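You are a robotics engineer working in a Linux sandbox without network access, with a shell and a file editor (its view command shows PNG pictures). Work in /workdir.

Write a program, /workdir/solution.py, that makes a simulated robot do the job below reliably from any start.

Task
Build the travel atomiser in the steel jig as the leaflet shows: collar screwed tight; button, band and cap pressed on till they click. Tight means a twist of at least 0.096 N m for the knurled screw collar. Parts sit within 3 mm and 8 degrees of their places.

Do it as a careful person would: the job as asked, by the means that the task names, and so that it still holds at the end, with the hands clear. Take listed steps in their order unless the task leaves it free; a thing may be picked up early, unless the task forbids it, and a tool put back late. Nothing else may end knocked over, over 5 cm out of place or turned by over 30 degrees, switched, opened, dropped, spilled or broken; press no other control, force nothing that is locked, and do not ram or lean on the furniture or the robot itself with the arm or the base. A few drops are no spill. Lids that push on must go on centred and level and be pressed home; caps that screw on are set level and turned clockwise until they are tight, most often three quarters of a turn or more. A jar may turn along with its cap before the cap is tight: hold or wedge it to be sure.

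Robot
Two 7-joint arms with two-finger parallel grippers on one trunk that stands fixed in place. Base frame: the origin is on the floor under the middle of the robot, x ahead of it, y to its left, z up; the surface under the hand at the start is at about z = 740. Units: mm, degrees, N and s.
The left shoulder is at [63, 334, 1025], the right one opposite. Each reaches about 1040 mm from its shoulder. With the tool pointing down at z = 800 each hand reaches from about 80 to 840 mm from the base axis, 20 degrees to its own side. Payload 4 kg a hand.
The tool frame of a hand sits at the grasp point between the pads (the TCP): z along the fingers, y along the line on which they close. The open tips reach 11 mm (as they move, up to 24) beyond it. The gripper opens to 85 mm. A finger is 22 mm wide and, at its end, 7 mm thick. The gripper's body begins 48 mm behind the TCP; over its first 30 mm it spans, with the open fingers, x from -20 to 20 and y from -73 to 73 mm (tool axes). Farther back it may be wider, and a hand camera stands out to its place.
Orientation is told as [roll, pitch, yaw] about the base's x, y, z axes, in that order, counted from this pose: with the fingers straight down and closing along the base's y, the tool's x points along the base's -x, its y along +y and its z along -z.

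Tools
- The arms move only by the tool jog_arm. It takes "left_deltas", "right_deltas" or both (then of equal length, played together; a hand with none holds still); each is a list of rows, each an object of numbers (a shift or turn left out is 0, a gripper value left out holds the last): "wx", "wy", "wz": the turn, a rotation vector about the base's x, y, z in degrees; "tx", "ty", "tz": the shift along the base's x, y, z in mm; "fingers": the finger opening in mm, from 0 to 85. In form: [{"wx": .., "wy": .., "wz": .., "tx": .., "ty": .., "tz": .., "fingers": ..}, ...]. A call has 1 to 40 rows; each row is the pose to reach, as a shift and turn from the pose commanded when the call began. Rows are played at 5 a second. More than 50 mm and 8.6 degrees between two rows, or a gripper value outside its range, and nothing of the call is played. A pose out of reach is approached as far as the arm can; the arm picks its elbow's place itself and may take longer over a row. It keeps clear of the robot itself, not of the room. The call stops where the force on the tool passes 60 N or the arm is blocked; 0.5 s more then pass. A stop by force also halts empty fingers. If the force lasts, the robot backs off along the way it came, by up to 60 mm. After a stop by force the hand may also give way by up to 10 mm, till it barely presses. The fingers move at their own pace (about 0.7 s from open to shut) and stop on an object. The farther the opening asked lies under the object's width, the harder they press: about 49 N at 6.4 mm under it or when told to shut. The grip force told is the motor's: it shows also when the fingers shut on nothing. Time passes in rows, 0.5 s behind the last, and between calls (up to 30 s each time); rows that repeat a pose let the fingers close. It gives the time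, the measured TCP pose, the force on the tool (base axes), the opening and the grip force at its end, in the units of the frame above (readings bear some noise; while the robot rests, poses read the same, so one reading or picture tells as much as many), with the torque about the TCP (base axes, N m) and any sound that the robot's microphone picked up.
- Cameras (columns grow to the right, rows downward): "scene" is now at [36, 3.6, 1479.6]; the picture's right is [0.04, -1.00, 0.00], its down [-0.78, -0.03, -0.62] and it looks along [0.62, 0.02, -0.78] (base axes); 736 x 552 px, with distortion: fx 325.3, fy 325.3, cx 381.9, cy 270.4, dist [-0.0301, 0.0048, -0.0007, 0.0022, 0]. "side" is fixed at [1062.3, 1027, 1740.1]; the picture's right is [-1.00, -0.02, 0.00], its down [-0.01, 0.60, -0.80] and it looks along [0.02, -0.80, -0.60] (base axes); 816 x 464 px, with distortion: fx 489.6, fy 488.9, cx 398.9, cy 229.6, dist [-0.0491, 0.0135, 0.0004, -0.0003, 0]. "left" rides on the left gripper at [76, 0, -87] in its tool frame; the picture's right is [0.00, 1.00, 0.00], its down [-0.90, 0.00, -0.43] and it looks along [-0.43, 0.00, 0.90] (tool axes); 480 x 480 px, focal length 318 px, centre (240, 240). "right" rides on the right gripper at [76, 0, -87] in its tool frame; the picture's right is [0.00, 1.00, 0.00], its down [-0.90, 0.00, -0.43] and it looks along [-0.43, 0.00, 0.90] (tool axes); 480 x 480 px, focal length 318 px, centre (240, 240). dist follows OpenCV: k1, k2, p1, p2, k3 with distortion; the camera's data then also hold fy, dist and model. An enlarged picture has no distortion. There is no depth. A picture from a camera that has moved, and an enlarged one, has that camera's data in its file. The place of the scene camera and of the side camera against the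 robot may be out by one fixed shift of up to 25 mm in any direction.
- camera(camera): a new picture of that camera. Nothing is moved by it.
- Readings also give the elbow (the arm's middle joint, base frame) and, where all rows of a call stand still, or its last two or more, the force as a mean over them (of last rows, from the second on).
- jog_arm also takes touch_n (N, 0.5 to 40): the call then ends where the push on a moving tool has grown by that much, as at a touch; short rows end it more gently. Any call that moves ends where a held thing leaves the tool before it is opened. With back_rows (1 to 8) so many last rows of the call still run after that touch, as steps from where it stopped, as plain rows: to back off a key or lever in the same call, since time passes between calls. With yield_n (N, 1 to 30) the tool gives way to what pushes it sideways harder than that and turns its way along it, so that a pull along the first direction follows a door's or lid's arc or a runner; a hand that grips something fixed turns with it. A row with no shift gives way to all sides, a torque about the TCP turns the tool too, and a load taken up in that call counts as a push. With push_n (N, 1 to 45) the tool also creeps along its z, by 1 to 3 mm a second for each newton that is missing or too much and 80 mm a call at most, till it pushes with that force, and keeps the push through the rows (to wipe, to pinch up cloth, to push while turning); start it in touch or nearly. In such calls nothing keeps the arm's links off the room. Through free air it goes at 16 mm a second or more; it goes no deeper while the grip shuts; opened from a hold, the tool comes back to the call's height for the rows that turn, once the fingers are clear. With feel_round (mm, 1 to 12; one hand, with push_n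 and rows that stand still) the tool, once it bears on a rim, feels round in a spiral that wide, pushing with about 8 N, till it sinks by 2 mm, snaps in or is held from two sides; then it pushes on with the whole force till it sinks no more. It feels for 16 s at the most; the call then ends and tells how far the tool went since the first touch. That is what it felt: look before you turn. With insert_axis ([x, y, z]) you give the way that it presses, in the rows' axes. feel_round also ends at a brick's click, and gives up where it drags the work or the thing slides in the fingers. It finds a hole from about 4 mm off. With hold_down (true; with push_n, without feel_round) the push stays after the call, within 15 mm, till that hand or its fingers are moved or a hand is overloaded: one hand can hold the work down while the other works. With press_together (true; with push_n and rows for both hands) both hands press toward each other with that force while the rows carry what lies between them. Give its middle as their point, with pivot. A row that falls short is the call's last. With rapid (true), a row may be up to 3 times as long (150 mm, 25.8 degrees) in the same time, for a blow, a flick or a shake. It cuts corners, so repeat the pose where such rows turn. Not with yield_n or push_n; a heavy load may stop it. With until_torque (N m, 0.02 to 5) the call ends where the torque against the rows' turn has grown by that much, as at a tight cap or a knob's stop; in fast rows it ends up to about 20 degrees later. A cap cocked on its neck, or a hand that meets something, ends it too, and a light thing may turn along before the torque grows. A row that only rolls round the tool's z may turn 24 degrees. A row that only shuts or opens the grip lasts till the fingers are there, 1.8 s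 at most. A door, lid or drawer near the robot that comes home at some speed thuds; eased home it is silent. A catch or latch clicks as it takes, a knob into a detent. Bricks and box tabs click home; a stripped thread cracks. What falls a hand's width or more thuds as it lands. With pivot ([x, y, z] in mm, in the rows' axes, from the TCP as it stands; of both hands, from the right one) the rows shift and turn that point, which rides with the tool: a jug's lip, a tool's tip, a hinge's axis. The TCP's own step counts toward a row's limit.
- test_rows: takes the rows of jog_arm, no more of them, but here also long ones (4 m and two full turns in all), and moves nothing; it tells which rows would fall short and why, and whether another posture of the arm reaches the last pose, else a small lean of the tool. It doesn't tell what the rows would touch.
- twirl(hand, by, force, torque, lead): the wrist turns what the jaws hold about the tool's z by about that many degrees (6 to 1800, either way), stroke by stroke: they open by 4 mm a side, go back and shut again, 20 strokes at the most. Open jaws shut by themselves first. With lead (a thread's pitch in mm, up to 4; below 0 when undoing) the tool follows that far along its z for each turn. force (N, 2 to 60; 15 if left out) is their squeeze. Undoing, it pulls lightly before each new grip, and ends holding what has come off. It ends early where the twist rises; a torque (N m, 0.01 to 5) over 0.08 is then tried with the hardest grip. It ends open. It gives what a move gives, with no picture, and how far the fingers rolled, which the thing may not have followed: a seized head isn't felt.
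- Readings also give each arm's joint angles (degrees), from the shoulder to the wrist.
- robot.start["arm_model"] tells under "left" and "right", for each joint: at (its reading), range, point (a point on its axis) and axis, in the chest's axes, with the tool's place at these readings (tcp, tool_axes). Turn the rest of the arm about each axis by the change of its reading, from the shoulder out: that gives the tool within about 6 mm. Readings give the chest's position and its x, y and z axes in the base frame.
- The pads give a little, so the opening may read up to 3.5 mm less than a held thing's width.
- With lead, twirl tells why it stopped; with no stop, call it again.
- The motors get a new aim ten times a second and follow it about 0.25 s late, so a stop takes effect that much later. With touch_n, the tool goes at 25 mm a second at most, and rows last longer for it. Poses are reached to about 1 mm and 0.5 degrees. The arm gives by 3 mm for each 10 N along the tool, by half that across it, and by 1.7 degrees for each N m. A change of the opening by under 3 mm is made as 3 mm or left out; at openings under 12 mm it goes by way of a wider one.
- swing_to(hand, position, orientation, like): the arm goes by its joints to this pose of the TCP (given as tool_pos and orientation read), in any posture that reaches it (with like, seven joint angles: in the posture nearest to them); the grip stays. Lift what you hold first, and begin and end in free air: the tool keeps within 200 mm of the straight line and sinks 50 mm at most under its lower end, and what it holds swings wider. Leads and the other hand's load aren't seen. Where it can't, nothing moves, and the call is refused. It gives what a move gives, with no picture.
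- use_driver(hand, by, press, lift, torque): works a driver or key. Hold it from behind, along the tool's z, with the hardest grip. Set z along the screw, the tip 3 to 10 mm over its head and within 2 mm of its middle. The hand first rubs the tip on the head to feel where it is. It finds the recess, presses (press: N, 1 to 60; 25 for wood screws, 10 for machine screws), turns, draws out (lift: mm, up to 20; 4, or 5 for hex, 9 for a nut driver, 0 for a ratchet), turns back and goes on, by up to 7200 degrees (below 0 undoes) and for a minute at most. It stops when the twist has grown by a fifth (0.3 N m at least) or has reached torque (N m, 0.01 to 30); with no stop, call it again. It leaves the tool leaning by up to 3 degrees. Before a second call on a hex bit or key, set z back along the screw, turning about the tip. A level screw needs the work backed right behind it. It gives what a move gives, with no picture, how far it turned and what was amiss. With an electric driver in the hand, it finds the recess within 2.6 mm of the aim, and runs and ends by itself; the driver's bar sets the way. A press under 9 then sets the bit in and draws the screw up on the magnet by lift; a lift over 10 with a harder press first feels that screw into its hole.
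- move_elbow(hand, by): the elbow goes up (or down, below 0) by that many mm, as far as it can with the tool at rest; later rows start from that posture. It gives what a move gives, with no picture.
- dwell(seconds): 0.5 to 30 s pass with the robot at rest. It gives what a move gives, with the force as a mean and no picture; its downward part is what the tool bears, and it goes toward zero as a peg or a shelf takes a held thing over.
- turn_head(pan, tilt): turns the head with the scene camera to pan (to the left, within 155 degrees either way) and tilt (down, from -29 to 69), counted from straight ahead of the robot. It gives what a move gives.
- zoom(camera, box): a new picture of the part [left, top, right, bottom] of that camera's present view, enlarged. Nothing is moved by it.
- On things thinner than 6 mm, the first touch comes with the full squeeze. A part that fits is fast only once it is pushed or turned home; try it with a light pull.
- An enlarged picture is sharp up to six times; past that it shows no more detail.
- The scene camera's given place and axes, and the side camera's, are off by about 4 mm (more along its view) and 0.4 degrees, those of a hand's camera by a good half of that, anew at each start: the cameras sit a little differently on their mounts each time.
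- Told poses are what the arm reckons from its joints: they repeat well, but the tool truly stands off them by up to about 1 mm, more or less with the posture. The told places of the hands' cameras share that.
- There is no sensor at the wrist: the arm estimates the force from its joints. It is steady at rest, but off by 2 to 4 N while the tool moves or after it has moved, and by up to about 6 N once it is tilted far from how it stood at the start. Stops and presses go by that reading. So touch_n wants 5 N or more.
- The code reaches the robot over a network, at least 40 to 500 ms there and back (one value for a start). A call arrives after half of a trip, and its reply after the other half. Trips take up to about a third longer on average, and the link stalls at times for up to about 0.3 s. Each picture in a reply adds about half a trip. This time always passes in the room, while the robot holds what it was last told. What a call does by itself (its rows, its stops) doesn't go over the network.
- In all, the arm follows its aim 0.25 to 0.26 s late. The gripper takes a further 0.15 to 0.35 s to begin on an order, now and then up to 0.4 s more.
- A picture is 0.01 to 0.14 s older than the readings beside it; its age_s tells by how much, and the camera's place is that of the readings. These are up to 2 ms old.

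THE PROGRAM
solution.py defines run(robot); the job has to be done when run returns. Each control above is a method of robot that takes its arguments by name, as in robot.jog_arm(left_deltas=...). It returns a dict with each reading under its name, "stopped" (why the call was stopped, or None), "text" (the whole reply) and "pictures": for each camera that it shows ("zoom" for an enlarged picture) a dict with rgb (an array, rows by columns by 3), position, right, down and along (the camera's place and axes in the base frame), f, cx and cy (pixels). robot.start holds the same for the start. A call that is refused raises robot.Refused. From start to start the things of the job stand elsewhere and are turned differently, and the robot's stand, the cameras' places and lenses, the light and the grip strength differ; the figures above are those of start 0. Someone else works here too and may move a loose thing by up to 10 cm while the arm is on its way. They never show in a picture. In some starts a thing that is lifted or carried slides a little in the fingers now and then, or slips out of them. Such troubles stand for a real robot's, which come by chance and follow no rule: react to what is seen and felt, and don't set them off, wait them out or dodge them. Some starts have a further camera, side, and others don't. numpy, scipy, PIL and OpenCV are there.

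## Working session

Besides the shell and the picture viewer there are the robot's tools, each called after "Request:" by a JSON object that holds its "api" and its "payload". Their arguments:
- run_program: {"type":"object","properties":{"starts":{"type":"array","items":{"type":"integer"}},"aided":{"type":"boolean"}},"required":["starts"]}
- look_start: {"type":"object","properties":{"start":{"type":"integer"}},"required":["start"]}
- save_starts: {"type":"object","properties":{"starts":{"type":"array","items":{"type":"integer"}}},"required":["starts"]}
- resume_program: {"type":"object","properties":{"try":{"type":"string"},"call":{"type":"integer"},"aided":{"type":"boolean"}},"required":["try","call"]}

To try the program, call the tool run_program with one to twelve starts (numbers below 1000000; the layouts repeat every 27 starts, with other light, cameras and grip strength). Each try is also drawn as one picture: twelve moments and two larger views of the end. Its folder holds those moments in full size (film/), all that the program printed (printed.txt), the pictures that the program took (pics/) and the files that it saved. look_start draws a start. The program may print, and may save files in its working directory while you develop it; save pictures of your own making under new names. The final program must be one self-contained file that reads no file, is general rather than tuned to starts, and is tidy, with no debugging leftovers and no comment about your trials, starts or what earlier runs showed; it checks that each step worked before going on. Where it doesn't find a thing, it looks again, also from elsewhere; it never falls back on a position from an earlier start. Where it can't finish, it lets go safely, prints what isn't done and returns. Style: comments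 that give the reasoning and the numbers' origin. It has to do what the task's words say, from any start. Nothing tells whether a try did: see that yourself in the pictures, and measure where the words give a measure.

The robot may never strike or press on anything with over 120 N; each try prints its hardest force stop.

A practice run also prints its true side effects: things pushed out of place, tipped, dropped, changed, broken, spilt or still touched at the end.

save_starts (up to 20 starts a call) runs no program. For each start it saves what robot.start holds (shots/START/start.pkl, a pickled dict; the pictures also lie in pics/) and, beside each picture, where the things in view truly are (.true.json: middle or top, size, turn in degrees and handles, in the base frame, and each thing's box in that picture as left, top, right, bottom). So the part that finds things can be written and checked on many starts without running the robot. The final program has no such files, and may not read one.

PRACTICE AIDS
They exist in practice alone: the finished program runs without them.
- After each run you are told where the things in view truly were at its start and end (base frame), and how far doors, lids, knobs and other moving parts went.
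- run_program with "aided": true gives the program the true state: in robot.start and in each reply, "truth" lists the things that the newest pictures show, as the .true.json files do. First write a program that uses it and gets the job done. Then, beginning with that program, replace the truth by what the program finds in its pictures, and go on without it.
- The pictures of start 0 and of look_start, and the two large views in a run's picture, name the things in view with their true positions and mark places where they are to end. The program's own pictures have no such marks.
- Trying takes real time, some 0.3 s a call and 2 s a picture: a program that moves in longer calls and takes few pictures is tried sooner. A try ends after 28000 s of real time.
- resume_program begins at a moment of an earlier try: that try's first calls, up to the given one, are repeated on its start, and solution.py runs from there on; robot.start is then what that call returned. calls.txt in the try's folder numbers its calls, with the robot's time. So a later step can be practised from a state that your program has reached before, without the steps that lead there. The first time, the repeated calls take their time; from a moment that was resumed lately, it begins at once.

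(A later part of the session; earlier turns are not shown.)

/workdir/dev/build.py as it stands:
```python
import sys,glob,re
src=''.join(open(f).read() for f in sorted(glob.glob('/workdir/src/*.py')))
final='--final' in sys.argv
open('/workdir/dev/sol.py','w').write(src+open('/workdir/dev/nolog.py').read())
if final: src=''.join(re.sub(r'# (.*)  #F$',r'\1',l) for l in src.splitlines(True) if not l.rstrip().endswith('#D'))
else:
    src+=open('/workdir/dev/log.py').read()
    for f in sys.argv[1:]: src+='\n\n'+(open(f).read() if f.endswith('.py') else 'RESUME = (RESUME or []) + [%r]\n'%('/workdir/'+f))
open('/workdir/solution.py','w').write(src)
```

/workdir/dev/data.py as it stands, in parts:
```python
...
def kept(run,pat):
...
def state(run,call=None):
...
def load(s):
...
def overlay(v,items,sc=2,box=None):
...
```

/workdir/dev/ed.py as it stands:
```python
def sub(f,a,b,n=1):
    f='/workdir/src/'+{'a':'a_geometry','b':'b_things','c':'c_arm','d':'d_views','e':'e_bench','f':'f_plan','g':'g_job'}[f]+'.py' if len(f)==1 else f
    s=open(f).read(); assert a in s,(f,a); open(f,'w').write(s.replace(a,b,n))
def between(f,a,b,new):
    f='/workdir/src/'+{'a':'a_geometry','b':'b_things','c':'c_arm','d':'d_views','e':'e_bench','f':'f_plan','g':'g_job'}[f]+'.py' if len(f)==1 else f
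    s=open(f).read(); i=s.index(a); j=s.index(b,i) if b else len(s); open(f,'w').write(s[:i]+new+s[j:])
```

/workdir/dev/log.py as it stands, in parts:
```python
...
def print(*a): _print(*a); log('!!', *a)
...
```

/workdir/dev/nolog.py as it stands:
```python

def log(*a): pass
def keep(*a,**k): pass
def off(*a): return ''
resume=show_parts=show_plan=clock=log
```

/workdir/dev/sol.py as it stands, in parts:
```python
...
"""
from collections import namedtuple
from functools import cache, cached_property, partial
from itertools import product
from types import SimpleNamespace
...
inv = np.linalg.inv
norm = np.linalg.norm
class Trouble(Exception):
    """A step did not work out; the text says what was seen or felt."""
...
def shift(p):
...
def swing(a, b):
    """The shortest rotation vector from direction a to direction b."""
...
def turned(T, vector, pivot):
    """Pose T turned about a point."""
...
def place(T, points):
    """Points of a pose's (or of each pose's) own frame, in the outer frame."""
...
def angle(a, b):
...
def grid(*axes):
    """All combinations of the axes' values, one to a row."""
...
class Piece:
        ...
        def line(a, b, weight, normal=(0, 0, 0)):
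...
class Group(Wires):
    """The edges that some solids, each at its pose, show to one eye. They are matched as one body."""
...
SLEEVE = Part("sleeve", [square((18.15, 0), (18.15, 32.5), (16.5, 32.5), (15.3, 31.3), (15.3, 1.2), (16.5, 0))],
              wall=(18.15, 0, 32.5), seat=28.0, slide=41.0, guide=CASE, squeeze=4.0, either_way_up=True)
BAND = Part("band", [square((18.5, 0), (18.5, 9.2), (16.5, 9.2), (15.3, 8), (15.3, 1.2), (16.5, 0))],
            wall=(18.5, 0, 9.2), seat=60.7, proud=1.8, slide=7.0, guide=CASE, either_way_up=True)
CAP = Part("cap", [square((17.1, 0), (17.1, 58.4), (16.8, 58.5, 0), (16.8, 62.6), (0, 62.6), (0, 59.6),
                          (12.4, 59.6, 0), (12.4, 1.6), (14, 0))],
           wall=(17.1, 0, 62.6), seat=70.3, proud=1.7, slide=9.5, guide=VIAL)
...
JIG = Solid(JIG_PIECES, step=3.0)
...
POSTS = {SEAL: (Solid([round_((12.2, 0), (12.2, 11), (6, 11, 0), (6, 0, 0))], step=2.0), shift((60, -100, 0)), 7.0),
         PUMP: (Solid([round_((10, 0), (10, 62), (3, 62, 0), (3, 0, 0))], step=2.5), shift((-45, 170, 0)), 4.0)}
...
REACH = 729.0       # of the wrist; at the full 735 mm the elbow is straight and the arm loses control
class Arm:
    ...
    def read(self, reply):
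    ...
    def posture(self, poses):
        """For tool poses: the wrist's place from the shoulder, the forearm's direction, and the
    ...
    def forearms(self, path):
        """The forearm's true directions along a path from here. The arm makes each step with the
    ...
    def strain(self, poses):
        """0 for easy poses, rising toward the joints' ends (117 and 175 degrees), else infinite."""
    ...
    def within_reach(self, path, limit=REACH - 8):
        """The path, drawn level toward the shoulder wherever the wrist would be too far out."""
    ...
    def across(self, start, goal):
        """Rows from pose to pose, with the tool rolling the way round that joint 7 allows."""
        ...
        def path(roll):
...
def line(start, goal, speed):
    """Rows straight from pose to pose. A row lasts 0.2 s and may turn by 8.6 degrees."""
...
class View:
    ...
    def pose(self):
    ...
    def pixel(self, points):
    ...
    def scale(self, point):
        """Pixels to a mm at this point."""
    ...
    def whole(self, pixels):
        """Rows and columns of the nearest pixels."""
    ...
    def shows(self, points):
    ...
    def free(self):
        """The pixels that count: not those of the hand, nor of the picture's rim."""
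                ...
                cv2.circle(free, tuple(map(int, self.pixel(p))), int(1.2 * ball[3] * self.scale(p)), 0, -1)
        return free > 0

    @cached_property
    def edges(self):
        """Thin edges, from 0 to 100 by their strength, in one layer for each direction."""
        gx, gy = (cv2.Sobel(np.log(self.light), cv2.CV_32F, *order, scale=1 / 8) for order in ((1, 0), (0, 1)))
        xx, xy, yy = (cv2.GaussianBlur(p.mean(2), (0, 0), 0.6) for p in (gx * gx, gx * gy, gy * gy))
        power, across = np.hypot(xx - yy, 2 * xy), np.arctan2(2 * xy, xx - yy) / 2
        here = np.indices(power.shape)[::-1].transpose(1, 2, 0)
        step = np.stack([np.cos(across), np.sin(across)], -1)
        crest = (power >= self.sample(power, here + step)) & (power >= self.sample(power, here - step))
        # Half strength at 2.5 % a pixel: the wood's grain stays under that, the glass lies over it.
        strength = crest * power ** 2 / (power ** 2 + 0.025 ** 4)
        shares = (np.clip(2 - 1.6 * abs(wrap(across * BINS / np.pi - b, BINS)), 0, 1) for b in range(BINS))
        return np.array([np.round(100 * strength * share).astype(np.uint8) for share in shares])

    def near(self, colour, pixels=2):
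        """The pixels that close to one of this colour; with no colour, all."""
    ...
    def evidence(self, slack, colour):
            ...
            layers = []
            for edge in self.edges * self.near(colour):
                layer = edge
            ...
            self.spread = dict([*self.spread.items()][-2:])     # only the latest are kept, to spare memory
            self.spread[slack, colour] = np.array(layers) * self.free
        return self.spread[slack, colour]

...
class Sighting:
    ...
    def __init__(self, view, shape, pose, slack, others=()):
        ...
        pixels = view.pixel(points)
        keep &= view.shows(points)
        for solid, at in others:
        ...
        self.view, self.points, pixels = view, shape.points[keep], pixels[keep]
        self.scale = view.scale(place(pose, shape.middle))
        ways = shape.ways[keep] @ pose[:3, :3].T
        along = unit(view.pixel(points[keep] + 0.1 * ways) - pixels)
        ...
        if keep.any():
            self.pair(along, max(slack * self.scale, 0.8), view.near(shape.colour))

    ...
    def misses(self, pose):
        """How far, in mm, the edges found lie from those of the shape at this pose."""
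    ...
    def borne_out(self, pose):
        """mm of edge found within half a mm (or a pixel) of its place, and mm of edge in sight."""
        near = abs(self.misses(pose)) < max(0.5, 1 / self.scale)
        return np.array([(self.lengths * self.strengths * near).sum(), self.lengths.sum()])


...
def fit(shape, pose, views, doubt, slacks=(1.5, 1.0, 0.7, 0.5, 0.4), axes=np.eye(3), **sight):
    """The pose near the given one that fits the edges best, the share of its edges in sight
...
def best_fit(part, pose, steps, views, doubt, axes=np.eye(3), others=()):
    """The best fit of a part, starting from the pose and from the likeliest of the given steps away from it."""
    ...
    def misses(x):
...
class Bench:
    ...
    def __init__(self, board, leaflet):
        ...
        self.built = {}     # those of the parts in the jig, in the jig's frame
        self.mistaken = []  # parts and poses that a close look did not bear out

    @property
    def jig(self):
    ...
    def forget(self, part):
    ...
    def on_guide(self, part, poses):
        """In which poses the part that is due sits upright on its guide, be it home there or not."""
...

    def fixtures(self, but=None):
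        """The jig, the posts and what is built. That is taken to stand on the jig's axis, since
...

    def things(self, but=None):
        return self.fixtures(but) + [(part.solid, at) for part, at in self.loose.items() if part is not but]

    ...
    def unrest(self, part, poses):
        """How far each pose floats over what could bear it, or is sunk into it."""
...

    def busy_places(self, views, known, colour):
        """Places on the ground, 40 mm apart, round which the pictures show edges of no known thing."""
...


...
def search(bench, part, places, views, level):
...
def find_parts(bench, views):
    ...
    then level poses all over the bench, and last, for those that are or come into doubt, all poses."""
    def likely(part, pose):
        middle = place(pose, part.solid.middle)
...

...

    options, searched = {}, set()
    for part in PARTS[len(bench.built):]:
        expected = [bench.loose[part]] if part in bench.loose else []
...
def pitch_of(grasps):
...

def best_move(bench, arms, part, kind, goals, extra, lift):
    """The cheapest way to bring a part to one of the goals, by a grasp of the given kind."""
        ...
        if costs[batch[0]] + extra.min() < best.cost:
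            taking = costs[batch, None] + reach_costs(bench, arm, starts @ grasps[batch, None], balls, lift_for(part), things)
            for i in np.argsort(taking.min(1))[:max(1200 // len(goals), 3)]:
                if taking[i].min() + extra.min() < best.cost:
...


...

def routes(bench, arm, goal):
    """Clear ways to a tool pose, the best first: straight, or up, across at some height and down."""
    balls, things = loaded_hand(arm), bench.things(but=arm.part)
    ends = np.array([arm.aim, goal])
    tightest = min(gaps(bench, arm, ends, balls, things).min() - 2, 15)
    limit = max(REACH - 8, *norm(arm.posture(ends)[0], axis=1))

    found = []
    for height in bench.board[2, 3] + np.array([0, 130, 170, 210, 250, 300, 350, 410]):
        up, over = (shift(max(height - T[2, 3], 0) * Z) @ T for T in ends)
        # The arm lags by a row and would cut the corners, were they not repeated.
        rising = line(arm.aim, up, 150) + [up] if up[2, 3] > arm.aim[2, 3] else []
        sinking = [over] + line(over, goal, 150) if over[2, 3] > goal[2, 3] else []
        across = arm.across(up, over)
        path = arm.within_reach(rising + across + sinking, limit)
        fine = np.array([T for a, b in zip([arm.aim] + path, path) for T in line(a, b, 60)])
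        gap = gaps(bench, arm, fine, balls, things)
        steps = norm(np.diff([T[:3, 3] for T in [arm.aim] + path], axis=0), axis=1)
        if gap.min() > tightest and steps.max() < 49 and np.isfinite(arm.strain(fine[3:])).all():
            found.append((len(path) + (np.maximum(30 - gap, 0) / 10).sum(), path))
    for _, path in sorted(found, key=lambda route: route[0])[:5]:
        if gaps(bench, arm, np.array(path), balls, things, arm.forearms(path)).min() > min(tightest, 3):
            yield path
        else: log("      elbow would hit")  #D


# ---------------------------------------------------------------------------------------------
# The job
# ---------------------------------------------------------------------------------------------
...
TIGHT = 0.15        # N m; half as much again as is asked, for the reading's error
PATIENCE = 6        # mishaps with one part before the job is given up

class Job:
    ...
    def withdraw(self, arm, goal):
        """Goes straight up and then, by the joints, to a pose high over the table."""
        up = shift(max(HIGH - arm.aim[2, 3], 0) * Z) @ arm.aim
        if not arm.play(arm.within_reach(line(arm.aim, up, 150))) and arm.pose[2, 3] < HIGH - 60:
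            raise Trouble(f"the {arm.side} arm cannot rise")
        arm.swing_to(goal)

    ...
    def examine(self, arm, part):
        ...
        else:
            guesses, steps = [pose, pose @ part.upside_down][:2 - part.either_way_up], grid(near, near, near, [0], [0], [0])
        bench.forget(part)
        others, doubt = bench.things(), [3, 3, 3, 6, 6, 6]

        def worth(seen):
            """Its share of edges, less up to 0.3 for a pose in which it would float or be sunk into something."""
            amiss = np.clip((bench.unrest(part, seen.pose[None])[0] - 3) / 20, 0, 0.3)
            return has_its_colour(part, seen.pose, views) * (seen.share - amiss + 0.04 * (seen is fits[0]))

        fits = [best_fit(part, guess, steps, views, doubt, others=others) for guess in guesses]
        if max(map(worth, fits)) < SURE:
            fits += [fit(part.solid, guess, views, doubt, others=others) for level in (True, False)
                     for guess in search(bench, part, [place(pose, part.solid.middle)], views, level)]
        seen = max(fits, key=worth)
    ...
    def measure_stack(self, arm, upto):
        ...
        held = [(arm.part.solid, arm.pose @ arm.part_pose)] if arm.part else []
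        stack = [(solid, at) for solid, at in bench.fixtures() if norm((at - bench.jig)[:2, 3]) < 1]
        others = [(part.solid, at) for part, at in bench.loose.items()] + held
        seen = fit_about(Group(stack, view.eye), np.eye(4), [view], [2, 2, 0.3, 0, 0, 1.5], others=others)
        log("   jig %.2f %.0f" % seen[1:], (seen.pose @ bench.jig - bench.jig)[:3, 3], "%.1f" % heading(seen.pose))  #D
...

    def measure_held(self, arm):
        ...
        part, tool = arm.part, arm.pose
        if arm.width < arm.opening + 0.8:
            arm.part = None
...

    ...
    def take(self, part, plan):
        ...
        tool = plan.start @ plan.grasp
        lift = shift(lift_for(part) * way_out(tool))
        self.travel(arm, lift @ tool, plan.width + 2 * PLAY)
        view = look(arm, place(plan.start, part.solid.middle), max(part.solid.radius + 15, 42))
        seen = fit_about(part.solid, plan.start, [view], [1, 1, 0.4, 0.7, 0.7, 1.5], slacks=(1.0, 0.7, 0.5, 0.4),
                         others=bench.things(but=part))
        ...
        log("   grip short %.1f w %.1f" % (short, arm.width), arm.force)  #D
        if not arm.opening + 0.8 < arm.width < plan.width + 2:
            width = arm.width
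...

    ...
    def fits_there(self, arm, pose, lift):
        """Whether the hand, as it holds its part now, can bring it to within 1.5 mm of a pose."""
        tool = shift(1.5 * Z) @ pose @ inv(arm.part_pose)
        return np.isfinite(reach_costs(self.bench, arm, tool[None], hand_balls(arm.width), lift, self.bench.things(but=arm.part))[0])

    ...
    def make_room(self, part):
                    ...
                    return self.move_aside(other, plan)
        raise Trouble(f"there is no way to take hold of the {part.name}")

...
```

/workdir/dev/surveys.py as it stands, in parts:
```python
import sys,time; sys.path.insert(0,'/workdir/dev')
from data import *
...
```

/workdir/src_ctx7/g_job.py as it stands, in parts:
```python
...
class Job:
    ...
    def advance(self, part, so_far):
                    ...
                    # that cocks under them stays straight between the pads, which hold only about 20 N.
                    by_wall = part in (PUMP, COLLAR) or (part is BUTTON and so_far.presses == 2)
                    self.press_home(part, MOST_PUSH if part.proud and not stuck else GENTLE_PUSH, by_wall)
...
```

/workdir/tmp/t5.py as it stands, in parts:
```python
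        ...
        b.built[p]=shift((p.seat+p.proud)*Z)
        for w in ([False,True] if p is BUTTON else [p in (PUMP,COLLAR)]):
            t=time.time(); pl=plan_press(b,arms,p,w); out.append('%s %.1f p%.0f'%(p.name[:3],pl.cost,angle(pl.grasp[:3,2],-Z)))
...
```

```bash
cd /workdir && cp -r src src_ctx9 && cat > tmp/e5.py <<'E'
import sys; sys.path.insert(0,'/workdir/dev')
from ed import *
sub('a','from collections import namedtuple\n','from collections import namedtuple\nfrom copy import copy\n')
sub('d','''        return free > 0

''','''        return free > 0

    @cached_property
    def counted(self):
        return self.free

    def besides(self, things):
        """This view without the edges of known things, as they would bear out any part laid along them."""
        known, counted, view = Group(things, self.eye), self.free.astype(np.uint8), copy(self)
        strokes = self.pixel(known.points[:, None] + known.ways[:, None] * [[-1.5], [1.5]]).round().astype(np.int32)
        cv2.polylines(counted, strokes, False, 0, int(2 + 2 * self.scale(known.middle)))    # they are known to 1 mm
        view.counted, view.spread = counted > 0, {}
        return view

''')
sub('d','for edge in self.edges * self.near(colour):','for edge in self.edges * (self.near(colour) * self.counted):')
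sub('d','np.array(layers) * self.free','np.array(layers) * self.counted')
sub('d','keep &= view.shows(points)','keep &= view.counted[view.whole(pixels)]')
sub('d','max(slack * self.scale, 0.8), view.near(shape.colour))','max(slack * self.scale, 0.8), view.near(shape.colour) * view.counted)')
sub('e','''    options, searched = {}, set()
''','''    views = [view.besides(bench.fixtures()) for view in views]
    options, searched = {}, set()
''')
E
python tmp/e5.py; sleep 200; cat /tmp/bash_jobs.1000/f6bd21fae537/rc; tail -n 8 tmp/sA0.txt tmp/sB0.txt
```

```text
0
==> tmp/sA0.txt <==
041_start15/1 25s sle 70/57|ban 79/72|cap 69/48|
041_start16/0 33s cas 75/44|via 68/35|sea 92/0|pum 72/0|col 74/49|but 77/45|sle 74/0|ban 73/73 !238,65|cap 86/0|
041_start16/1 10s ban 77/62|cap 75/42|
041_start19/0 38s cas 76/43|via 70/33|sea 89/0|pum 79/0|col 73/37|but 66/55|sle 75/0|ban 80/50|cap 86/30|
041_start19/1 13s sle 74/44|ban 72/71|cap 76/51|
041_start19/2 12s sle 72/52|ban 78/65|cap 83/53|
041_start20/0 36s cas 74/44|via 69/33|sea 92/0|pum 82/0|col 80/36|but 88/0|sle 77/41|ban 81/68|cap 87/36|
041_start20/1  9s ban 84/62|cap 88/49|

==> tmp/sB0.txt <==
035_start2/2  5s cap 90/67|
035_start3/0 33s cas 71/38|via 66/28|sea 83/0|pum 81/0|col 79/35|but 64/0|sle 73/37|ban 73/68|cap 84/35|
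035_start8/0 104s cas 67/32|via 59/28|sea 86/0|pum 70/0|col 78/40|but 71/47|sle 66/35|ban 74/48|cap 68/30|
035_start8/1 18s pum 71/0|col 75/51|but 70/50|sle 68/42|ban 75/54|cap 78/50|
035_start11/0 36s cas 86/0|via 69/33|sea 92/0|pum 84/0|col 88/51|but 78/0|sle 72/42|ban 73/60|cap 85/33|
035_start11/1 18s sea 87/0|pum 86/0|col 83/48|but 76/0|sle 71/56|ban 70/70 !239,7|cap 79/48|
026_start12/0 35s cas 80/42|via 67/29|sea 92/0|pum 80/0|col 75/51|but 85/0|sle 72/32|ban 80/59|cap 90/46|
026_start12/1 32s cas 83/48|via 73/28|sea 90/0|pum 88/0|col 78/40|but 70/41|sle 73/29|ban 75/44|cap 86/30|
```

```bash
cd /workdir && cat > tmp/e5.py <<'E'
import sys; sys.path.insert(0,'/workdir/dev')
from ed import *
between('d','        strokes = self.pixel(known.points','        view.counted, view.spread','''        shown = self.shows(known.points)
        for point, way in zip(known.points[shown], known.ways[shown]):
            ends = self.pixel(point + np.outer([-1.5, 1.5], way)).round().astype(int).tolist()
            cv2.line(counted, *ends, 0, int(2 + 2 * self.scale(point)))     # its place is known to a mm and a pixel
''')
E
python tmp/e5.py; python dev/build.py; export OMP_NUM_THREADS=1 OPENBLAS_NUM_THREADS=1
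A="041_start5 041_start4 041_start6 041_start9 041_start13 041_start14 041_start16"; B="040_start7 040_start17 040_start18 035_start0 035_start8 035_start11"
(python dev/surveys.py $A > tmp/sA1.txt 2>&1 &  python dev/surveys.py $B > tmp/sB1.txt 2>&1; wait); cat tmp/sA1.txt tmp/sB1.txt
```

```text
041_start5/0 34s cas 77/40|via 71/29|sea 86/0|pum 68/0|col 73/30|but 88/0|sle 68/0|ban 65/65 !261,87|cap 75/35|
041_start5/1 13s sle 70/42|ban 66/42|cap 77/40|
041_start5/2  9s ban 76/51|cap 80/50|
041_start4/0 82s cas 76/0|via 64/34|sea 86/0|pum 67/0|col 74/36|but 90/0|sle 68/33|ban 63/61|cap 81/36|
041_start4/1 20s ban 61/45|cap 71/46|
041_start6/0 34s cas 78/0|via 68/28|sea 86/0|pum 73/0|col 79/34|but 84/57|sle 77/0|ban 70/42|cap 88/0|
041_start6/1 38s cas 78/43|via 65/45|sea 89/0|pum 88/0|col 83/47|but 85/60|sle 75/0|ban 88/52|cap 87/47|
041_start6/2 16s col 89/72|but 89/57|sle 72/39|ban 76/50 !1,19|cap 87/48|
041_start9/0 36s cas 86/38|via 71/30|sea 86/0|pum 82/0|col 87/49|but 87/0|sle 81/0|ban 75/52 !3,11|cap 86/0|
041_start9/1 18s sea 80/0 !0,9|pum 79/0|col 68/45|but 66/0|sle 78/0|ban 70/37 !5,15|cap 85/42|
041_start9/2 16s sea 94/0|pum 75/0|col 85/35|but 85/0|sle 81/0|ban 74/44|cap 77/35|
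041_start13/0 34s cas 79/45|via 69/41|sea 90/0|pum 67/0|col 83/43|but 84/39|sle 79/0|ban 81/52|cap 93/0|
041_start13/1  9s ban 72/63|cap 85/49|
041_start13/2  9s ban 68/60|cap 90/52|
041_start14/0 83s cas 74/41|via 63/30|sea 84/0|pum 74/0|col 82/48|but 82/44|sle 76/36|ban 72/50|cap 85/36|
041_start14/1  6s cap 85/35|
041_start16/0 44s cas 75/45|via 68/30|sea 90/0|pum 61/48|col 74/45|but 77/0|sle 74/0|ban 65/56 !3,14|cap 86/0|
041_start16/1 22s ban 77/41|cap 75/40|
040_start7/0 72s cas 87/52|via 78/52|sea 90/0|pum 78/0|col 90/68|but 81/0|sle 87/0|ban 75/61|cap 92/47|
040_start7/1 15s sea 90/0|pum 86/0|col 85/0|but 85/44|sle 85/41|ban 76/44|cap 93/33|
040_start7/2 14s sea 90/0|pum 74/0|col 83/57|but 85/53|sle 87/44|ban 79/64|cap 89/41|
040_start17/0 39s cas 69/0|via 70/29|sea 71/0|pum 65/0|col 72/46|but 70/44|sle 66/0|ban 65/59|cap 72/32|
040_start17/1 14s but 67/0|sle 74/42|ban 70/58|cap 78/36 !1,13|
040_start17/2 12s sle 75/45|ban 69/45|cap 80/37|
040_start18/0 59s cas 79/47|via 69/31|sea 94/0|pum 75/0|col 81/47|but 71/0|sle 73/0|ban 78/42|cap 83/40|
040_start18/1  9s ban 83/44|cap 77/40|
040_start18/2  5s cap 74/74 !14,24|
035_start0/0 38s cas 71/46|via 67/37|sea 88/0|pum 73/0|col 78/44|but 78/0|sle 78/0|ban 67/63|cap 80/0|
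035_start0/1 17s sea 90/0|pum 71/0|col 86/27|but 83/0|sle 78/35|ban 69/35|cap 89/39|
035_start0/2 17s sea 76/0 !1,44|pum 82/0|col 85/47|but 88/48|sle 75/0|ban 74/46|cap 81/42|
035_start8/0 128s cas 67/40|via 59/25|sea 86/0|pum 60/47|col 77/43|but 71/45|sle 66/0|ban 74/35|cap 68/0|
035_start8/1 17s pum 67/0|col 75/38|but 70/51|sle 69/34|ban 75/54|cap 78/36|
035_start11/0 37s cas 86/39|via 69/32|sea 89/0|pum 80/0|col 88/53|but 80/0|sle 72/0|ban 73/50|cap 85/0|
035_start11/1 18s sea 81/0|pum 83/0|col 83/34|but 76/0|sle 72/34|ban 76/41|cap 79/37|
```

```bash
cd /workdir && cat > tmp/e5.py <<'E'
import sys; sys.path.insert(0,'/workdir/dev')
from ed import *
between('e','    def fixtures(self','    def things(self','''    def stack(self, but=None):
        """The jig and what is built. That is taken to stand on the jig's axis, since it has play,
        and yields to the hand within it."""
        return [(JIG, self.jig)] + [(part.solid, self.jig @ shift(at[2, 3] * Z))
                                    for part, at in self.built.items() if part is not but]

    def fixtures(self, but=None):
        return self.stack(but) + [(post, self.board @ at) for post, at, _ in POSTS.values()]

''')
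sub('e','view.besides(bench.fixtures())','view.besides(bench.stack())')
sub('g','''        stack = [(solid, at) for solid, at in bench.fixtures() if norm((at - bench.jig)[:2, 3]) < 1]
''','')
sub('g','Group(stack, view.eye)','Group(bench.stack(), view.eye)')
E
python tmp/e5.py; python dev/build.py; export OMP_NUM_THREADS=1 OPENBLAS_NUM_THREADS=1
cat > tmp/t11.py <<'E'
import sys; sys.path.insert(0,'/workdir/dev')
from surveys import *
ims=[]
for run,k,part in (('041_start5',0,BAND),('041_start4',0,BAND),('041_start13',1,BAND),('035_start0',0,BAND),('040_start7',2,BAND),('040_start18',2,CAP)):
    views,b,tr=list(cases(run))[k]
    V=[v.besides(b.stack()) for v in views]
    places=[*b.busy_places(V,b.fixtures(),None),*place(b.jig, grid([-40, 0, 40], [-40, 0, 40], [0]))]
    print(run,k,'true',tr[part],'jig',b.jig[:3,3])
    R=[]
    for T in search(b,part,places,V,True):
        s=fit(part.solid,T,V,[3,3,3,6,6,6],others=b.fixtures()); s0=fit(part.solid,s.pose,views,[.01]*6,(0.4,),others=b.fixtures())
        R.append((s.share,place(s.pose,part.solid.middle).round(),angle(s.pose[:3,2],Z).round(),round(s.in_sight),round(s0.in_sight),b.unrest(part,s.pose[None]).round(1),s.pose))
    for r in sorted(R,key=lambda r:-r[0])[:6]: print('   %.2f'%r[0],*r[1:-1])
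E
python tmp/t11.py
```

```text
041_start5 0 true (array([ 541.5, -268.9,  743.6]), 0.0) jig [684.81  -9.69 751.64]
   0.67 [635. -14. 765.] 85.0 785 1333 [5.9]
   0.65 [635. -27. 767.] 87.0 811 1377 [4.6]
   0.63 [ 541. -269.  745.] 3.0 1698 1707 [0.]
   0.63 [ 541. -269.  745.] 3.0 1694 1711 [0.]
   0.58 [635.  13. 765.] 85.0 791 1345 [6.3]
   0.49 [ 543. -173.  770.] 96.0 948 938 [0.5]
041_start4 0 true (array([ 701.2, -262.5,  743.6]), 0.0) jig [685.16  40.37 751.75]
   0.63 [ 701. -263.  742.] 5.0 1774 1765 [3.7]
   0.61 [635.  42. 766.] 85.0 774 1329 [4.8]
   0.61 [635.  42. 766.] 85.0 778 1330 [4.9]
   0.60 [ 699. -263.  743.] 3.0 1748 1760 [2.2]
   0.50 [ 569. -156.  760.] 8.0 2212 2204 [0.3]
   0.50 [ 569. -156.  760.] 8.0 2203 2205 [0.3]
041_start13 1 true (array([686.5, -89.6, 756.3]), 0.0) jig [685.32 -10.45 751.14]
   0.73 [687. -91. 757.] 1.0 1447 1522 [1.1]
   0.73 [687. -90. 757.] 1.0 1446 1512 [1.]
   0.67 [ 686. -185.  770.] 85.0 630 665 [0.6]
   0.63 [ 679. -169.  770.] 86.0 710 722 [0.1]
   0.62 [ 671. -121.  771.] 88.0 652 687 [0.7]
   0.51 [ 539. -212.  767.] 79.0 1036 1041 [1.4]
035_start0 0 true (array([ 603.7, -226.1,  744.5]), 0.0) jig [685.4   90.64 751.65]
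   0.67 [ 605. -226.  744.] 1.0 1489 1484 [0.4]
   0.66 [ 605. -226.  744.] 1.0 1480 1493 [0.4]
   0.63 [635.  79. 766.] 86.0 832 1406 [4.6]
   0.62 [635.  79. 766.] 86.0 832 1395 [4.6]
   0.46 [572. -63. 759.] 3.0 2174 2181 [1.7]
   0.40 [562. 196. 756.] 3.0 2697 2693 [2.1]
040_start7 2 true (array([ 571. , -229.2,  743.5]), 0.0) jig [684.3   39.79 751.72]
   0.79 [ 570. -229.  744.] 6.0 1401 1395 [2.]
   0.74 [ 570. -229.  746.] 4.0 1369 1370 [0.1]
   0.64 [634.  66. 771.] 87.0 365 603 [0.1]
   0.64 [633.  60. 772.] 88.0 382 594 [0.5]
   0.62 [529. -25. 757.] 90.0 1369 1371 [1.7]
   0.62 [529. -25. 757.] 90.0 1371 1367 [1.7]
040_start18 2 true (array([ 811.6, -126.7,  776.4]), 156.0) jig [615.27   9.57 751.1 ]
   0.74 [ 798. -126.  771.] 180.0 1595 1595 [0.2]
   0.74 [ 798. -126.  771.] 180.0 1595 1594 [0.2]
   0.38 [ 700. -181.  767.] 84.0 1043 1031 [3.7]
   0.37 [ 700. -182.  769.] 87.0 1104 1093 [2.1]
   0.35 [651.  28. 767.] 94.0 1052 1757 [3.7]
   0.34 [651.  28. 767.] 93.0 1054 1758 [3.5]
```

```bash
cd /workdir && cat > tmp/e5.py <<'E'
import sys; sys.path.insert(0,'/workdir/dev')
from ed import *
sub('d','keep &= view.counted[view.whole(pixels)]','keep &= view.shows(points)')
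sub('d','''        self.scale = view.scale(place(pose, shape.middle))
''','''        self.scale, self.counted = view.scale(place(pose, shape.middle)), view.counted[view.whole(pixels)]
''')
sub('d','''        """mm of edge found within half a mm (or a pixel) of its place, and mm of edge in sight."""
        near = abs(self.misses(pose)) < max(0.5, 1 / self.scale)
        return np.array([(self.lengths * self.strengths * near).sum(), self.lengths.sum()])''','''        """mm of edge found within half a mm (or a pixel) of its place, and mm of edge in sight.
        What falls on the edge of a known thing gets the share that chance would give it."""
        near = abs(self.misses(pose)) < max(0.5, 1 / self.scale)
        return np.array([self.lengths @ np.where(self.counted, self.strengths * near, 0.35), self.lengths.sum()])''')
sub('e','''    def busy_places(self''','''    def credit(self, part, seen, views):
        """What speaks for a fit: its share of edges, less up to 0.3 where the part would float or be
        sunk into something. Nothing does where the part's colour is lacking."""
        amiss = np.clip((self.unrest(part, seen.pose[None])[0] - 2.5) / 20, 0, 0.3)
        return has_its_colour(part, seen.pose, views) * (seen.share - amiss)

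    def busy_places(self''')
between('e','    def likely(part, pose):','    views = [view.besides','''    def ruled_out(part, pose):
        middle = place(pose, part.solid.middle)
        return any(part is wrong and norm(middle - place(at, part.solid.middle)) < 6 for wrong, at in bench.mistaken)

    def rated(part, poses, bonus=0.0):
        fits = [fit(part.solid, pose, views, [3, 3, 3, 6, 6, 6], others=bench.fixtures()) for pose in poses]
        return [(bench.credit(part, seen, views) + bonus, seen.pose) for seen in fits if not ruled_out(part, seen.pose)]

''')
between('g','''        def worth(seen):''','''        fits = [best_fit(part, guess''','''        def worth(seen):
            return bench.credit(part, seen, views) + 0.04 * (seen is fits[0])

''')
sub('g','''        else:
            guesses, steps = [pose, pose @ part.upside_down]''','''        else:
            views = [view.besides(bench.stack()) for view in views]
            guesses, steps = [pose, pose @ part.upside_down]''')
E
python tmp/e5.py; python dev/build.py; export OMP_NUM_THREADS=1 OPENBLAS_NUM_THREADS=1
cat > tmp/t12.py <<'E'
import sys; sys.path.insert(0,'/workdir/dev')
from data import *
run='041_start5'
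V=kept(run,'examine_band')
for i in range(0,len(V),2):
    views=V[i:i+2]; b,arms=state(run,views[0].call); b.forget(BAND); T=views[0].poses[0]
    M=[v.besides(b.stack()) for v in views]
    f0=fit(BAND.solid,T,views,[3,3,3,6,6,6],others=b.things()); f1=fit(BAND.solid,T,M,[3,3,3,6,6,6],others=b.things())
    print(place(T,BAND.solid.middle).round(),'%.2f %.2f %.2f'%(f0.share,f1.share,b.credit(BAND,f1,M)))
    if i==2: cv2.imwrite('tmp/a.png',np.hstack([overlay(v,[(BAND.solid,T)],1)//(2-v.counted[...,None]).astype(np.uint8) for v in M]))
E
python tmp/t12.py
```

```text
[686.  -9. 778.] 0.85 0.36 0.36
[686.  -9. 778.] 0.87 0.37 0.37
[687.  -9. 775.] 0.89 0.36 0.36
[684. -10. 776.] 0.86 0.41 0.41
[684. -11. 776.] 0.86 0.34 0.34
[684. -11. 774.] 0.85 0.32 0.32
```

View /workdir/tmp/a.png

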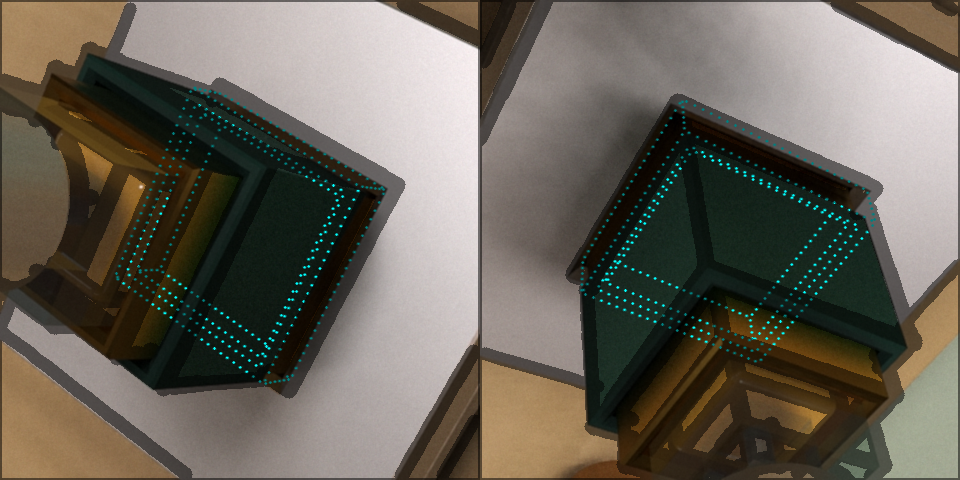

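```bash
cd /workdir && cat > tmp/e5.py <<'E'
import sys; sys.path.insert(0,'/workdir/dev')
from ed import *
sub('g','''            views = [view.besides(bench.stack()) for view in views]
            guesses,''','''            guesses,''')
sub('g','''        others, doubt = bench.things(), [3, 3, 3, 6, 6, 6]
''','''        others, doubt = bench.things(), [3, 3, 3, 6, 6, 6]
        apart = [view.besides(bench.stack()) for view in views]
        views = views if bench.on_guide(part, pose[None])[0] else apart     # a part in its place shares edges
''')
sub('g','''            fits += [fit(part.solid, guess, views, doubt, others=others) for level in (True, False)
                     for guess in search(bench, part, [place(pose, part.solid.middle)], views, level)]''','''            fits += [fit(part.solid, guess, apart, doubt, others=others) for level in (True, False)
                     for guess in search(bench, part, [place(pose, part.solid.middle)], apart, level)]''')
# the empty grip
sub('g','PATIENCE = 6 ','EMPTY = 0.5         # mm; empty jaws read the opening asked to 0.2 mm, and the soft seal adds 0.8 or more\nPATIENCE = 7 ')
sub('g','arm.width < arm.opening + 0.8','arm.width < arm.opening + EMPTY')
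sub('g','arm.opening + 0.8 < arm.width','arm.opening + EMPTY < arm.width')
# how near the hand must bring a part
sub('g','''can bring it to within 1.5 mm of a pose."""
        tool = shift(1.5 * Z) @ pose @ inv(arm.part_pose)''','''can bring it to a pose, or so near
        that it will slide the rest of the way."""
        tool = shift(min(arm.part.slide / 2, 3) * Z) @ pose @ inv(arm.part_pose)''')
# withdraw
sub('g','''        up = shift(max(HIGH - arm.aim[2, 3], 0) * Z) @ arm.aim
''','''        up = shift(max(HIGH - arm.aim[2, 3], 0) * Z) @ arm.aim
        if arm.posture(up)[2] > 105:    # the wrist would reach its end, unless the tool rights itself
            up = turned(up, swing(up[:3, 2], -Z), up[:3, 3])
''')
# routes
between('f','def routes(',None,'''def routes(bench, arm, goal):
    """Clear ways to a tool pose, the best first: straight, or up, across and down. The way across
    is level if it can be; a wrist that is bent far cannot rise much before the tool has turned."""
    balls, things = loaded_hand(arm), bench.things(but=arm.part)
    ends = np.array([arm.aim, goal])
    tightest = min(gaps(bench, arm, ends, balls, things).min() - 2, 15)
    limit = max(REACH - 8, *norm(arm.posture(ends)[0], axis=1))
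    heights = bench.board[2, 3] + np.array([0, 130, 170, 210, 250, 300, 350, 410])

    for choices in (np.c_[heights, heights], permutations(heights[1:], 2)):
        found = []
        for pair in choices:
            up, over = (shift(max(height - T[2, 3], 0) * Z) @ T for height, T in zip(pair, ends))
            # The arm lags by a row and would cut the corners, were they not repeated.
            rising = line(arm.aim, up, 150) + [up] if up[2, 3] > arm.aim[2, 3] else []
            sinking = [over] + line(over, goal, 150) if over[2, 3] > goal[2, 3] else []
            path = arm.within_reach(rising + arm.across(up, over) + sinking, limit)
            fine = np.array([T for a, b in zip([arm.aim] + path, path) for T in line(a, b, 60)])
            gap = gaps(bench, arm, fine, balls, things)
            steps = norm(np.diff([T[:3, 3] for T in [arm.aim] + path], axis=0), axis=1)
            if gap.min() > tightest and steps.max() < 49 and np.isfinite(arm.strain(fine[3:])).all():
                found.append((len(path) + (np.maximum(30 - gap, 0) / 10).sum(), path))
        for _, path in sorted(found, key=lambda route: route[0])[:5]:
            if gaps(bench, arm, np.array(path), balls, things, arm.forearms(path)).min() > min(tightest, 3):
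                yield path
            else: log("      elbow would hit")  #D
        log("      no level route")  #D
''')
sub('a','from itertools import product','from itertools import permutations, product')
# a grasp that was tried is not tried again at once
sub('e','''        self.mistaken = []  # parts and poses that a close look did not bear out
''','''        self.mistaken = []  # parts and poses that a close look did not bear out
        self.tried = []     # the tool poses in which parts were taken
''')
sub('f','''def best_move(''','''def staleness(bench, tools):
    """The cost of taking a part much as it was taken before in the same place, since that came to nothing."""
    return sum(1.5 * np.exp(-(norm((tools - T)[..., :3, 3], axis=-1) / 30) ** 2
                            - (norm((tools - T)[..., :3, :3], axis=(-2, -1)) / 0.5) ** 2)     # 0.5 is 20 degrees
               for T in bench.tried)


def best_move(''')
sub('f','''            taking = costs[batch, None] + reach_costs(bench, arm, starts @ grasps[batch, None], balls, lift_for(part), things)
''','''            tools = starts @ grasps[batch, None]
            taking = costs[batch, None] + staleness(bench, tools) + reach_costs(bench, arm, tools, balls, lift_for(part), things)
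''')
sub('g','''        lift = shift(lift_for(part) * way_out(tool))
        self.travel(arm, lift @ tool, plan.width + 2 * PLAY)
''','''        lift = shift(lift_for(part) * way_out(tool))
        bench.tried.append(tool)
        self.travel(arm, lift @ tool, plan.width + 2 * PLAY)
''')
sub('g','''        raise Trouble(f"there is no way to take hold of the {part.name}")''','''        bench.mistaken.append((part, bench.loose.pop(part)))    # most likely it is not there at all
        raise Trouble(f"there is no way to take hold of the {part.name}")''')
E
python tmp/e5.py; python dev/build.py; export OMP_NUM_THREADS=1 OPENBLAS_NUM_THREADS=1
cat > tmp/t9b.py <<'E'
exec(open('/workdir/tmp/t9.py').read().split('print(arm.aim')[0])
t=time.time()
for p in routes(b,arm,goal):
    P=np.array(p); print(len(p),P[:,2,3].round().astype(int),arm.posture(P)[2].round().astype(int),time.time()-t)
b.loose[SLEEVE]=pl.start; arm.part=None
for k in range(4):
    pl=plan_into_jig(b,arms,SLEEVE); print(pl.cost,pl.arm.side,pitch_of(pl.grasp),(pl.start@pl.grasp)[:3,1:3].T); b.tried.append(pl.start@pl.grasp)
E
python tmp/t9b.py; sed -i 's/(PUMP, COLLAR)/(PUMP, COLLAR, SLEEVE)/; s/(PUMP,COLLAR)/(PUMP,COLLAR,SLEEVE)/' tmp/t5.py; cat tmp/t5.py
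```

```text
36 [855 881 881 883 886 888 891 894 896 899 901 904 906 909 912 914 917 919 922 925 927 930 932 935 937 940 943 945 948 950 953 956 958 961 961 933] [100 104 104 102 100  99  97  95  93  92  90  88  86  85  83  81  79  77  75  74  72  70  68  66  65  63  61  59  58  56  55  53  52  50  50  47] 0.6737730503082275
38 [ 855  881  881  885  888  892  896  900  904  908  912  916  919  923  927  931  935  939  943  946  950  954  958  962  966  970  974  977  981  985  989  993  997
 1001 1001  978  956  933] [100 104 104 102 101  99  98  96  95  93  91  90  88  87  85  83  82  80  78  77  75  74  72  70  69  67  65  64  62  61  59  58  57  55  55  53  50  47] 0.6941149234771729
38 [853 875 898 921 921 922 923 925 926 927 928 930 931 932 934 935 936 937 939 940 941 943 944 945 946 948 949 950 952 953 954 956 957 958 959 961 961 933] [100 103 106 109 109 107 106 104 102 100  98  96  94  92  90  88  86  84  82  80  78  76  74  72  70  68  66  64  62  60  59  57  55  53  52  50  50  47] 0.7142281532287598
39 [ 855  881  881  886  892  897  903  908  914  919  925  930  936  941  946  952  957  963  968  974  979  985  990  996 1001 1007 1012 1018 1023 1029 1034 1040 1045
 1051 1051 1021  992  963  933] [100 104 104 102 101 100  99  97  96  95  93  92  91  89  88  87  85  84  82  81  80  78  77  76  74  73  71  70  69  67  66  65  64  62  62  58  54  51  47] 0.7337470054626465
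40 [ 853  875  898  921  921  923  926  928  931  934  936  939  941  944  946  949  952  954  957  959  962  965  967  970  972  975  977  980  983  985  988  990  993
  996  998 1001 1001  978  956  933] [100 103 106 109 109 107 106 104 103 101  99  98  96  94  92  91  89  87  85  83  81  80  78  76  74  72  70  69  67  65  63  62  60  58  57  55  55  53  50  47] 0.7534830570220947
0.9513745949609993 right 30.0 [[-0.24 -0.97  0.01]
 [-0.48  0.11 -0.87]]
1.1634913134125542 left 30.0 [[ 0.97 -0.24  0.  ]
 [-0.12 -0.49 -0.86]]
1.4495787251120222 left -30.0 [[-0.97  0.24 -0.  ]
 [-0.12 -0.49 -0.86]]
1.8853039665075642 right -22.0 [[ 0.24  0.97 -0.01]
 [-0.36  0.08 -0.93]]
import pickle,sys,time,glob; sys.path.insert(0,'/workdir/dev')
from sol import *
np.set_printoptions(precision=1,suppress=True,linewidth=200)
s=pickle.load(open('/workdir/shots/0/start.pkl','rb'))
class R: start=s
arms=[Arm(R,k) for k in('left','right')]
for x,y,h in [(615,10,180),(685,-110,0),(685,-10,0),(685,40,0),(735,-60,0),(735,90,0),(735,0,0),(785,0,0)]:
    board=shift((x,y,752))@spin(h)@inv(JIG_ON_BOARD); b=Bench(board,board@shift((-190,0,-12)))
    out=[]
    for p in PARTS:
        b.built[p]=shift((p.seat+p.proud)*Z)
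        for w in ([False,True] if p is BUTTON else [p in (PUMP,COLLAR,SLEEVE)]):
            t=time.time(); pl=plan_press(b,arms,p,w); out.append('%s %.1f p%.0f'%(p.name[:3],pl.cost,angle(pl.grasp[:3,2],-Z)))
        b.built[p]=shift(p.seat*Z)
    print(x,y,' | '.join(out),'%.1f'%(time.time()-t))
```

```bash
cd /workdir && export OMP_NUM_THREADS=1 OPENBLAS_NUM_THREADS=1; python tmp/t5.py; A="041_start5 041_start4 041_start6 041_start9 041_start13 041_start16"; B="040_start7 040_start17 035_start0 035_start8 035_start11"
(python dev/surveys.py $A > tmp/sA1.txt 2>&1 &  python dev/surveys.py $B > tmp/sB1.txt 2>&1; wait); cat tmp/sA1.txt tmp/sB1.txt
```

```text
615 10 cas 0.0 p0 | via 0.0 p0 | nec 0.0 p0 | pum 0.4 p12 | col 0.0 p0 | but 0.0 p0 | but 0.0 p4 | sle 1.1 p50 | ban 0.7 p0 | cap 0.0 p0 0.2
685 -110 cas 0.0 p0 | via 0.0 p0 | nec 0.0 p0 | pum 0.4 p12 | col 0.0 p0 | but 0.0 p0 | but 0.0 p4 | sle 1.1 p50 | ban 0.7 p0 | cap 0.0 p0 0.1
685 -10 cas 0.8 p0 | via 1.1 p0 | nec 1.2 p0 | pum 0.4 p12 | col 0.1 p12 | but 1.5 p4 | but 0.1 p8 | sle 1.1 p50 | ban 2.2 p4 | cap 1.6 p5 0.1
685 40 cas 0.2 p0 | via 0.4 p0 | nec 0.4 p0 | pum 0.4 p12 | col 0.0 p4 | but 0.9 p0 | but 0.1 p8 | sle 1.1 p50 | ban 1.5 p0 | cap 1.0 p0 0.1
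735 -60 cas 2.1 p5 | via 2.3 p5 | nec 2.4 p5 | pum 0.4 p12 | col 0.1 p12 | but 3.5 p5 | but 0.1 p16 | sle 1.1 p50 | ban 4.2 p5 | cap 4.1 p12 0.0
735 90 cas 1.6 p4 | via 1.7 p5 | nec 1.8 p5 | pum 0.4 p12 | col 0.1 p12 | but 2.3 p5 | but 0.1 p16 | sle 1.1 p50 | ban 2.9 p5 | cap 2.4 p5 0.0
735 0 cas 4.6 p12 | via 4.5 p12 | nec 4.6 p12 | pum 0.5 p16 | col 0.1 p16 | but 5.0 p12 | but 0.1 p16 | sle 1.1 p50 | ban 5.9 p16 | cap 5.1 p16 0.0
785 0 cas 6.7 p22 | via 6.6 p22 | nec 6.6 p22 | pum 0.9 p30 | col 0.6 p30 | but 6.8 p22 | but 0.4 p30 | sle 1.1 p50 | ban 8.0 p22 | cap 6.9 p22 0.0
041_start5/0 50s cas 77/40|via 70/30|sea 87/0|pum 76/0|col 73/59|but 88/0|sle 68/0|ban 63/49|cap 76/30|
041_start5/1 22s sle 70/34|ban 67/43|cap 77/34|
041_start5/2  8s ban 76/46|cap 80/32|
041_start4/0 94s cas 76/35|via 64/36|sea 87/0|pum 76/0|col 74/36|but 90/0|sle 68/33|ban 61/45|cap 81/35|
041_start4/1 24s ban 61/45|cap 71/38|
041_start6/0 38s cas 78/0|via 68/23|sea 88/0|pum 85/0|col 79/0|but 84/57|sle 77/0|ban 70/41|cap 88/15|
041_start6/1 44s cas 78/43|via 65/45|sea 91/0|pum 90/0|col 83/0|but 85/58|sle 75/0|ban 88/52|cap 87/47|
041_start6/2 19s col 89/70|but 89/57|sle 72/39|ban 76/50 !1,19|cap 87/38|
041_start9/0 38s cas 86/38|via 71/22|sea 90/0|pum 85/0|col 87/49|but 87/0|sle 81/0|ban 75/46 !3,11|cap 86/12|
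041_start9/1 17s sea 86/0 !1,10|pum 79/0|col 73/55|but 66/0|sle 78/0|ban 69/37 !4,9|cap 82/45|
041_start9/2 18s sea 90/0|pum 87/0|col 83/39|but 85/0|sle 81/0|ban 74/44|cap 76/35|
041_start13/0 35s cas 79/38|via 69/42|sea 92/0|pum 79/0|col 83/60|but 84/39|sle 79/0|ban 81/51|cap 93/0|
041_start13/1 10s ban 71/66|cap 85/44|
041_start13/2 10s ban 65/58|cap 90/49|
041_start16/0 36s cas 75/45|via 68/33|sea 92/0|pum 72/0|col 74/41|but 77/0|sle 74/0|ban 65/48 !3,14|cap 86/0|
041_start16/1 23s ban 77/41|cap 75/28|
040_start7/0 71s cas 87/52|via 78/52|sea 94/0|pum 85/0|col 90/68|but 80/0|sle 87/0|ban 75/51|cap 92/47|
040_start7/1 15s sea 92/0|pum 88/0|col 85/51|but 79/44|sle 85/41|ban 76/45|cap 91/20|
040_start7/2 15s sea 81/0|pum 90/0|col 83/43|but 85/53|sle 87/44|ban 79/58|cap 85/35|
040_start17/0 57s cas 69/0|via 70/29|sea 71/0|pum 82/0|col 72/44|but 70/44|sle 59/0|ban 65/50|cap 72/32|
040_start17/1 15s but 67/0|sle 74/34|ban 70/50|cap 78/31 !1,13|
040_start17/2 13s sle 74/45|ban 69/45|cap 80/30|
035_start0/0 38s cas 71/46|via 67/30|sea 92/0|pum 82/0|col 78/44|but 76/0|sle 77/0|ban 67/43|cap 80/20|
035_start0/1 17s sea 89/0|pum 91/0|col 86/54|but 83/0|sle 78/32|ban 69/52|cap 89/36|
035_start0/2 17s sea 73/0 !3,37|pum 91/0|col 85/48|but 88/45|sle 75/0|ban 74/39|cap 83/41|
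035_start8/0 116s cas 67/38|via 59/13|sea 86/0|pum 71/0|col 77/49|but 67/45|sle 66/0|ban 74/34|cap 68/0|
035_start8/1 19s pum 70/0|col 75/46|but 70/51|sle 69/34|ban 73/54|cap 78/36|
035_start11/0 41s cas 86/34|via 69/35|sea 92/0|pum 84/0|col 88/53|but 78/0|sle 72/0|ban 73/44|cap 85/0|
035_start11/1 19s sea 87/0|pum 86/0|col 83/34|but 76/0|sle 72/29|ban 76/41|cap 79/23|
```

```bash
cd /workdir && python dev/build.py && python - <<'E'
import pickle,numpy as np
C=pickle.load(open('tmp/cal.pkl','rb'))
print([(s,*np.round((B@np.array([30,0,0,1]))[:2]).astype(int).tolist()) for s,(B,m,L) in sorted(C.items())])
E
```

```text
[(0, 684, 91), (1, 685, -10), (2, 685, -8), (3, 686, -108), (7, 685, 40), (8, 615, 12), (11, 736, 91), (12, 735, -60), (15, 736, 90), (18, 615, 9), (24, 614, 10)]
```

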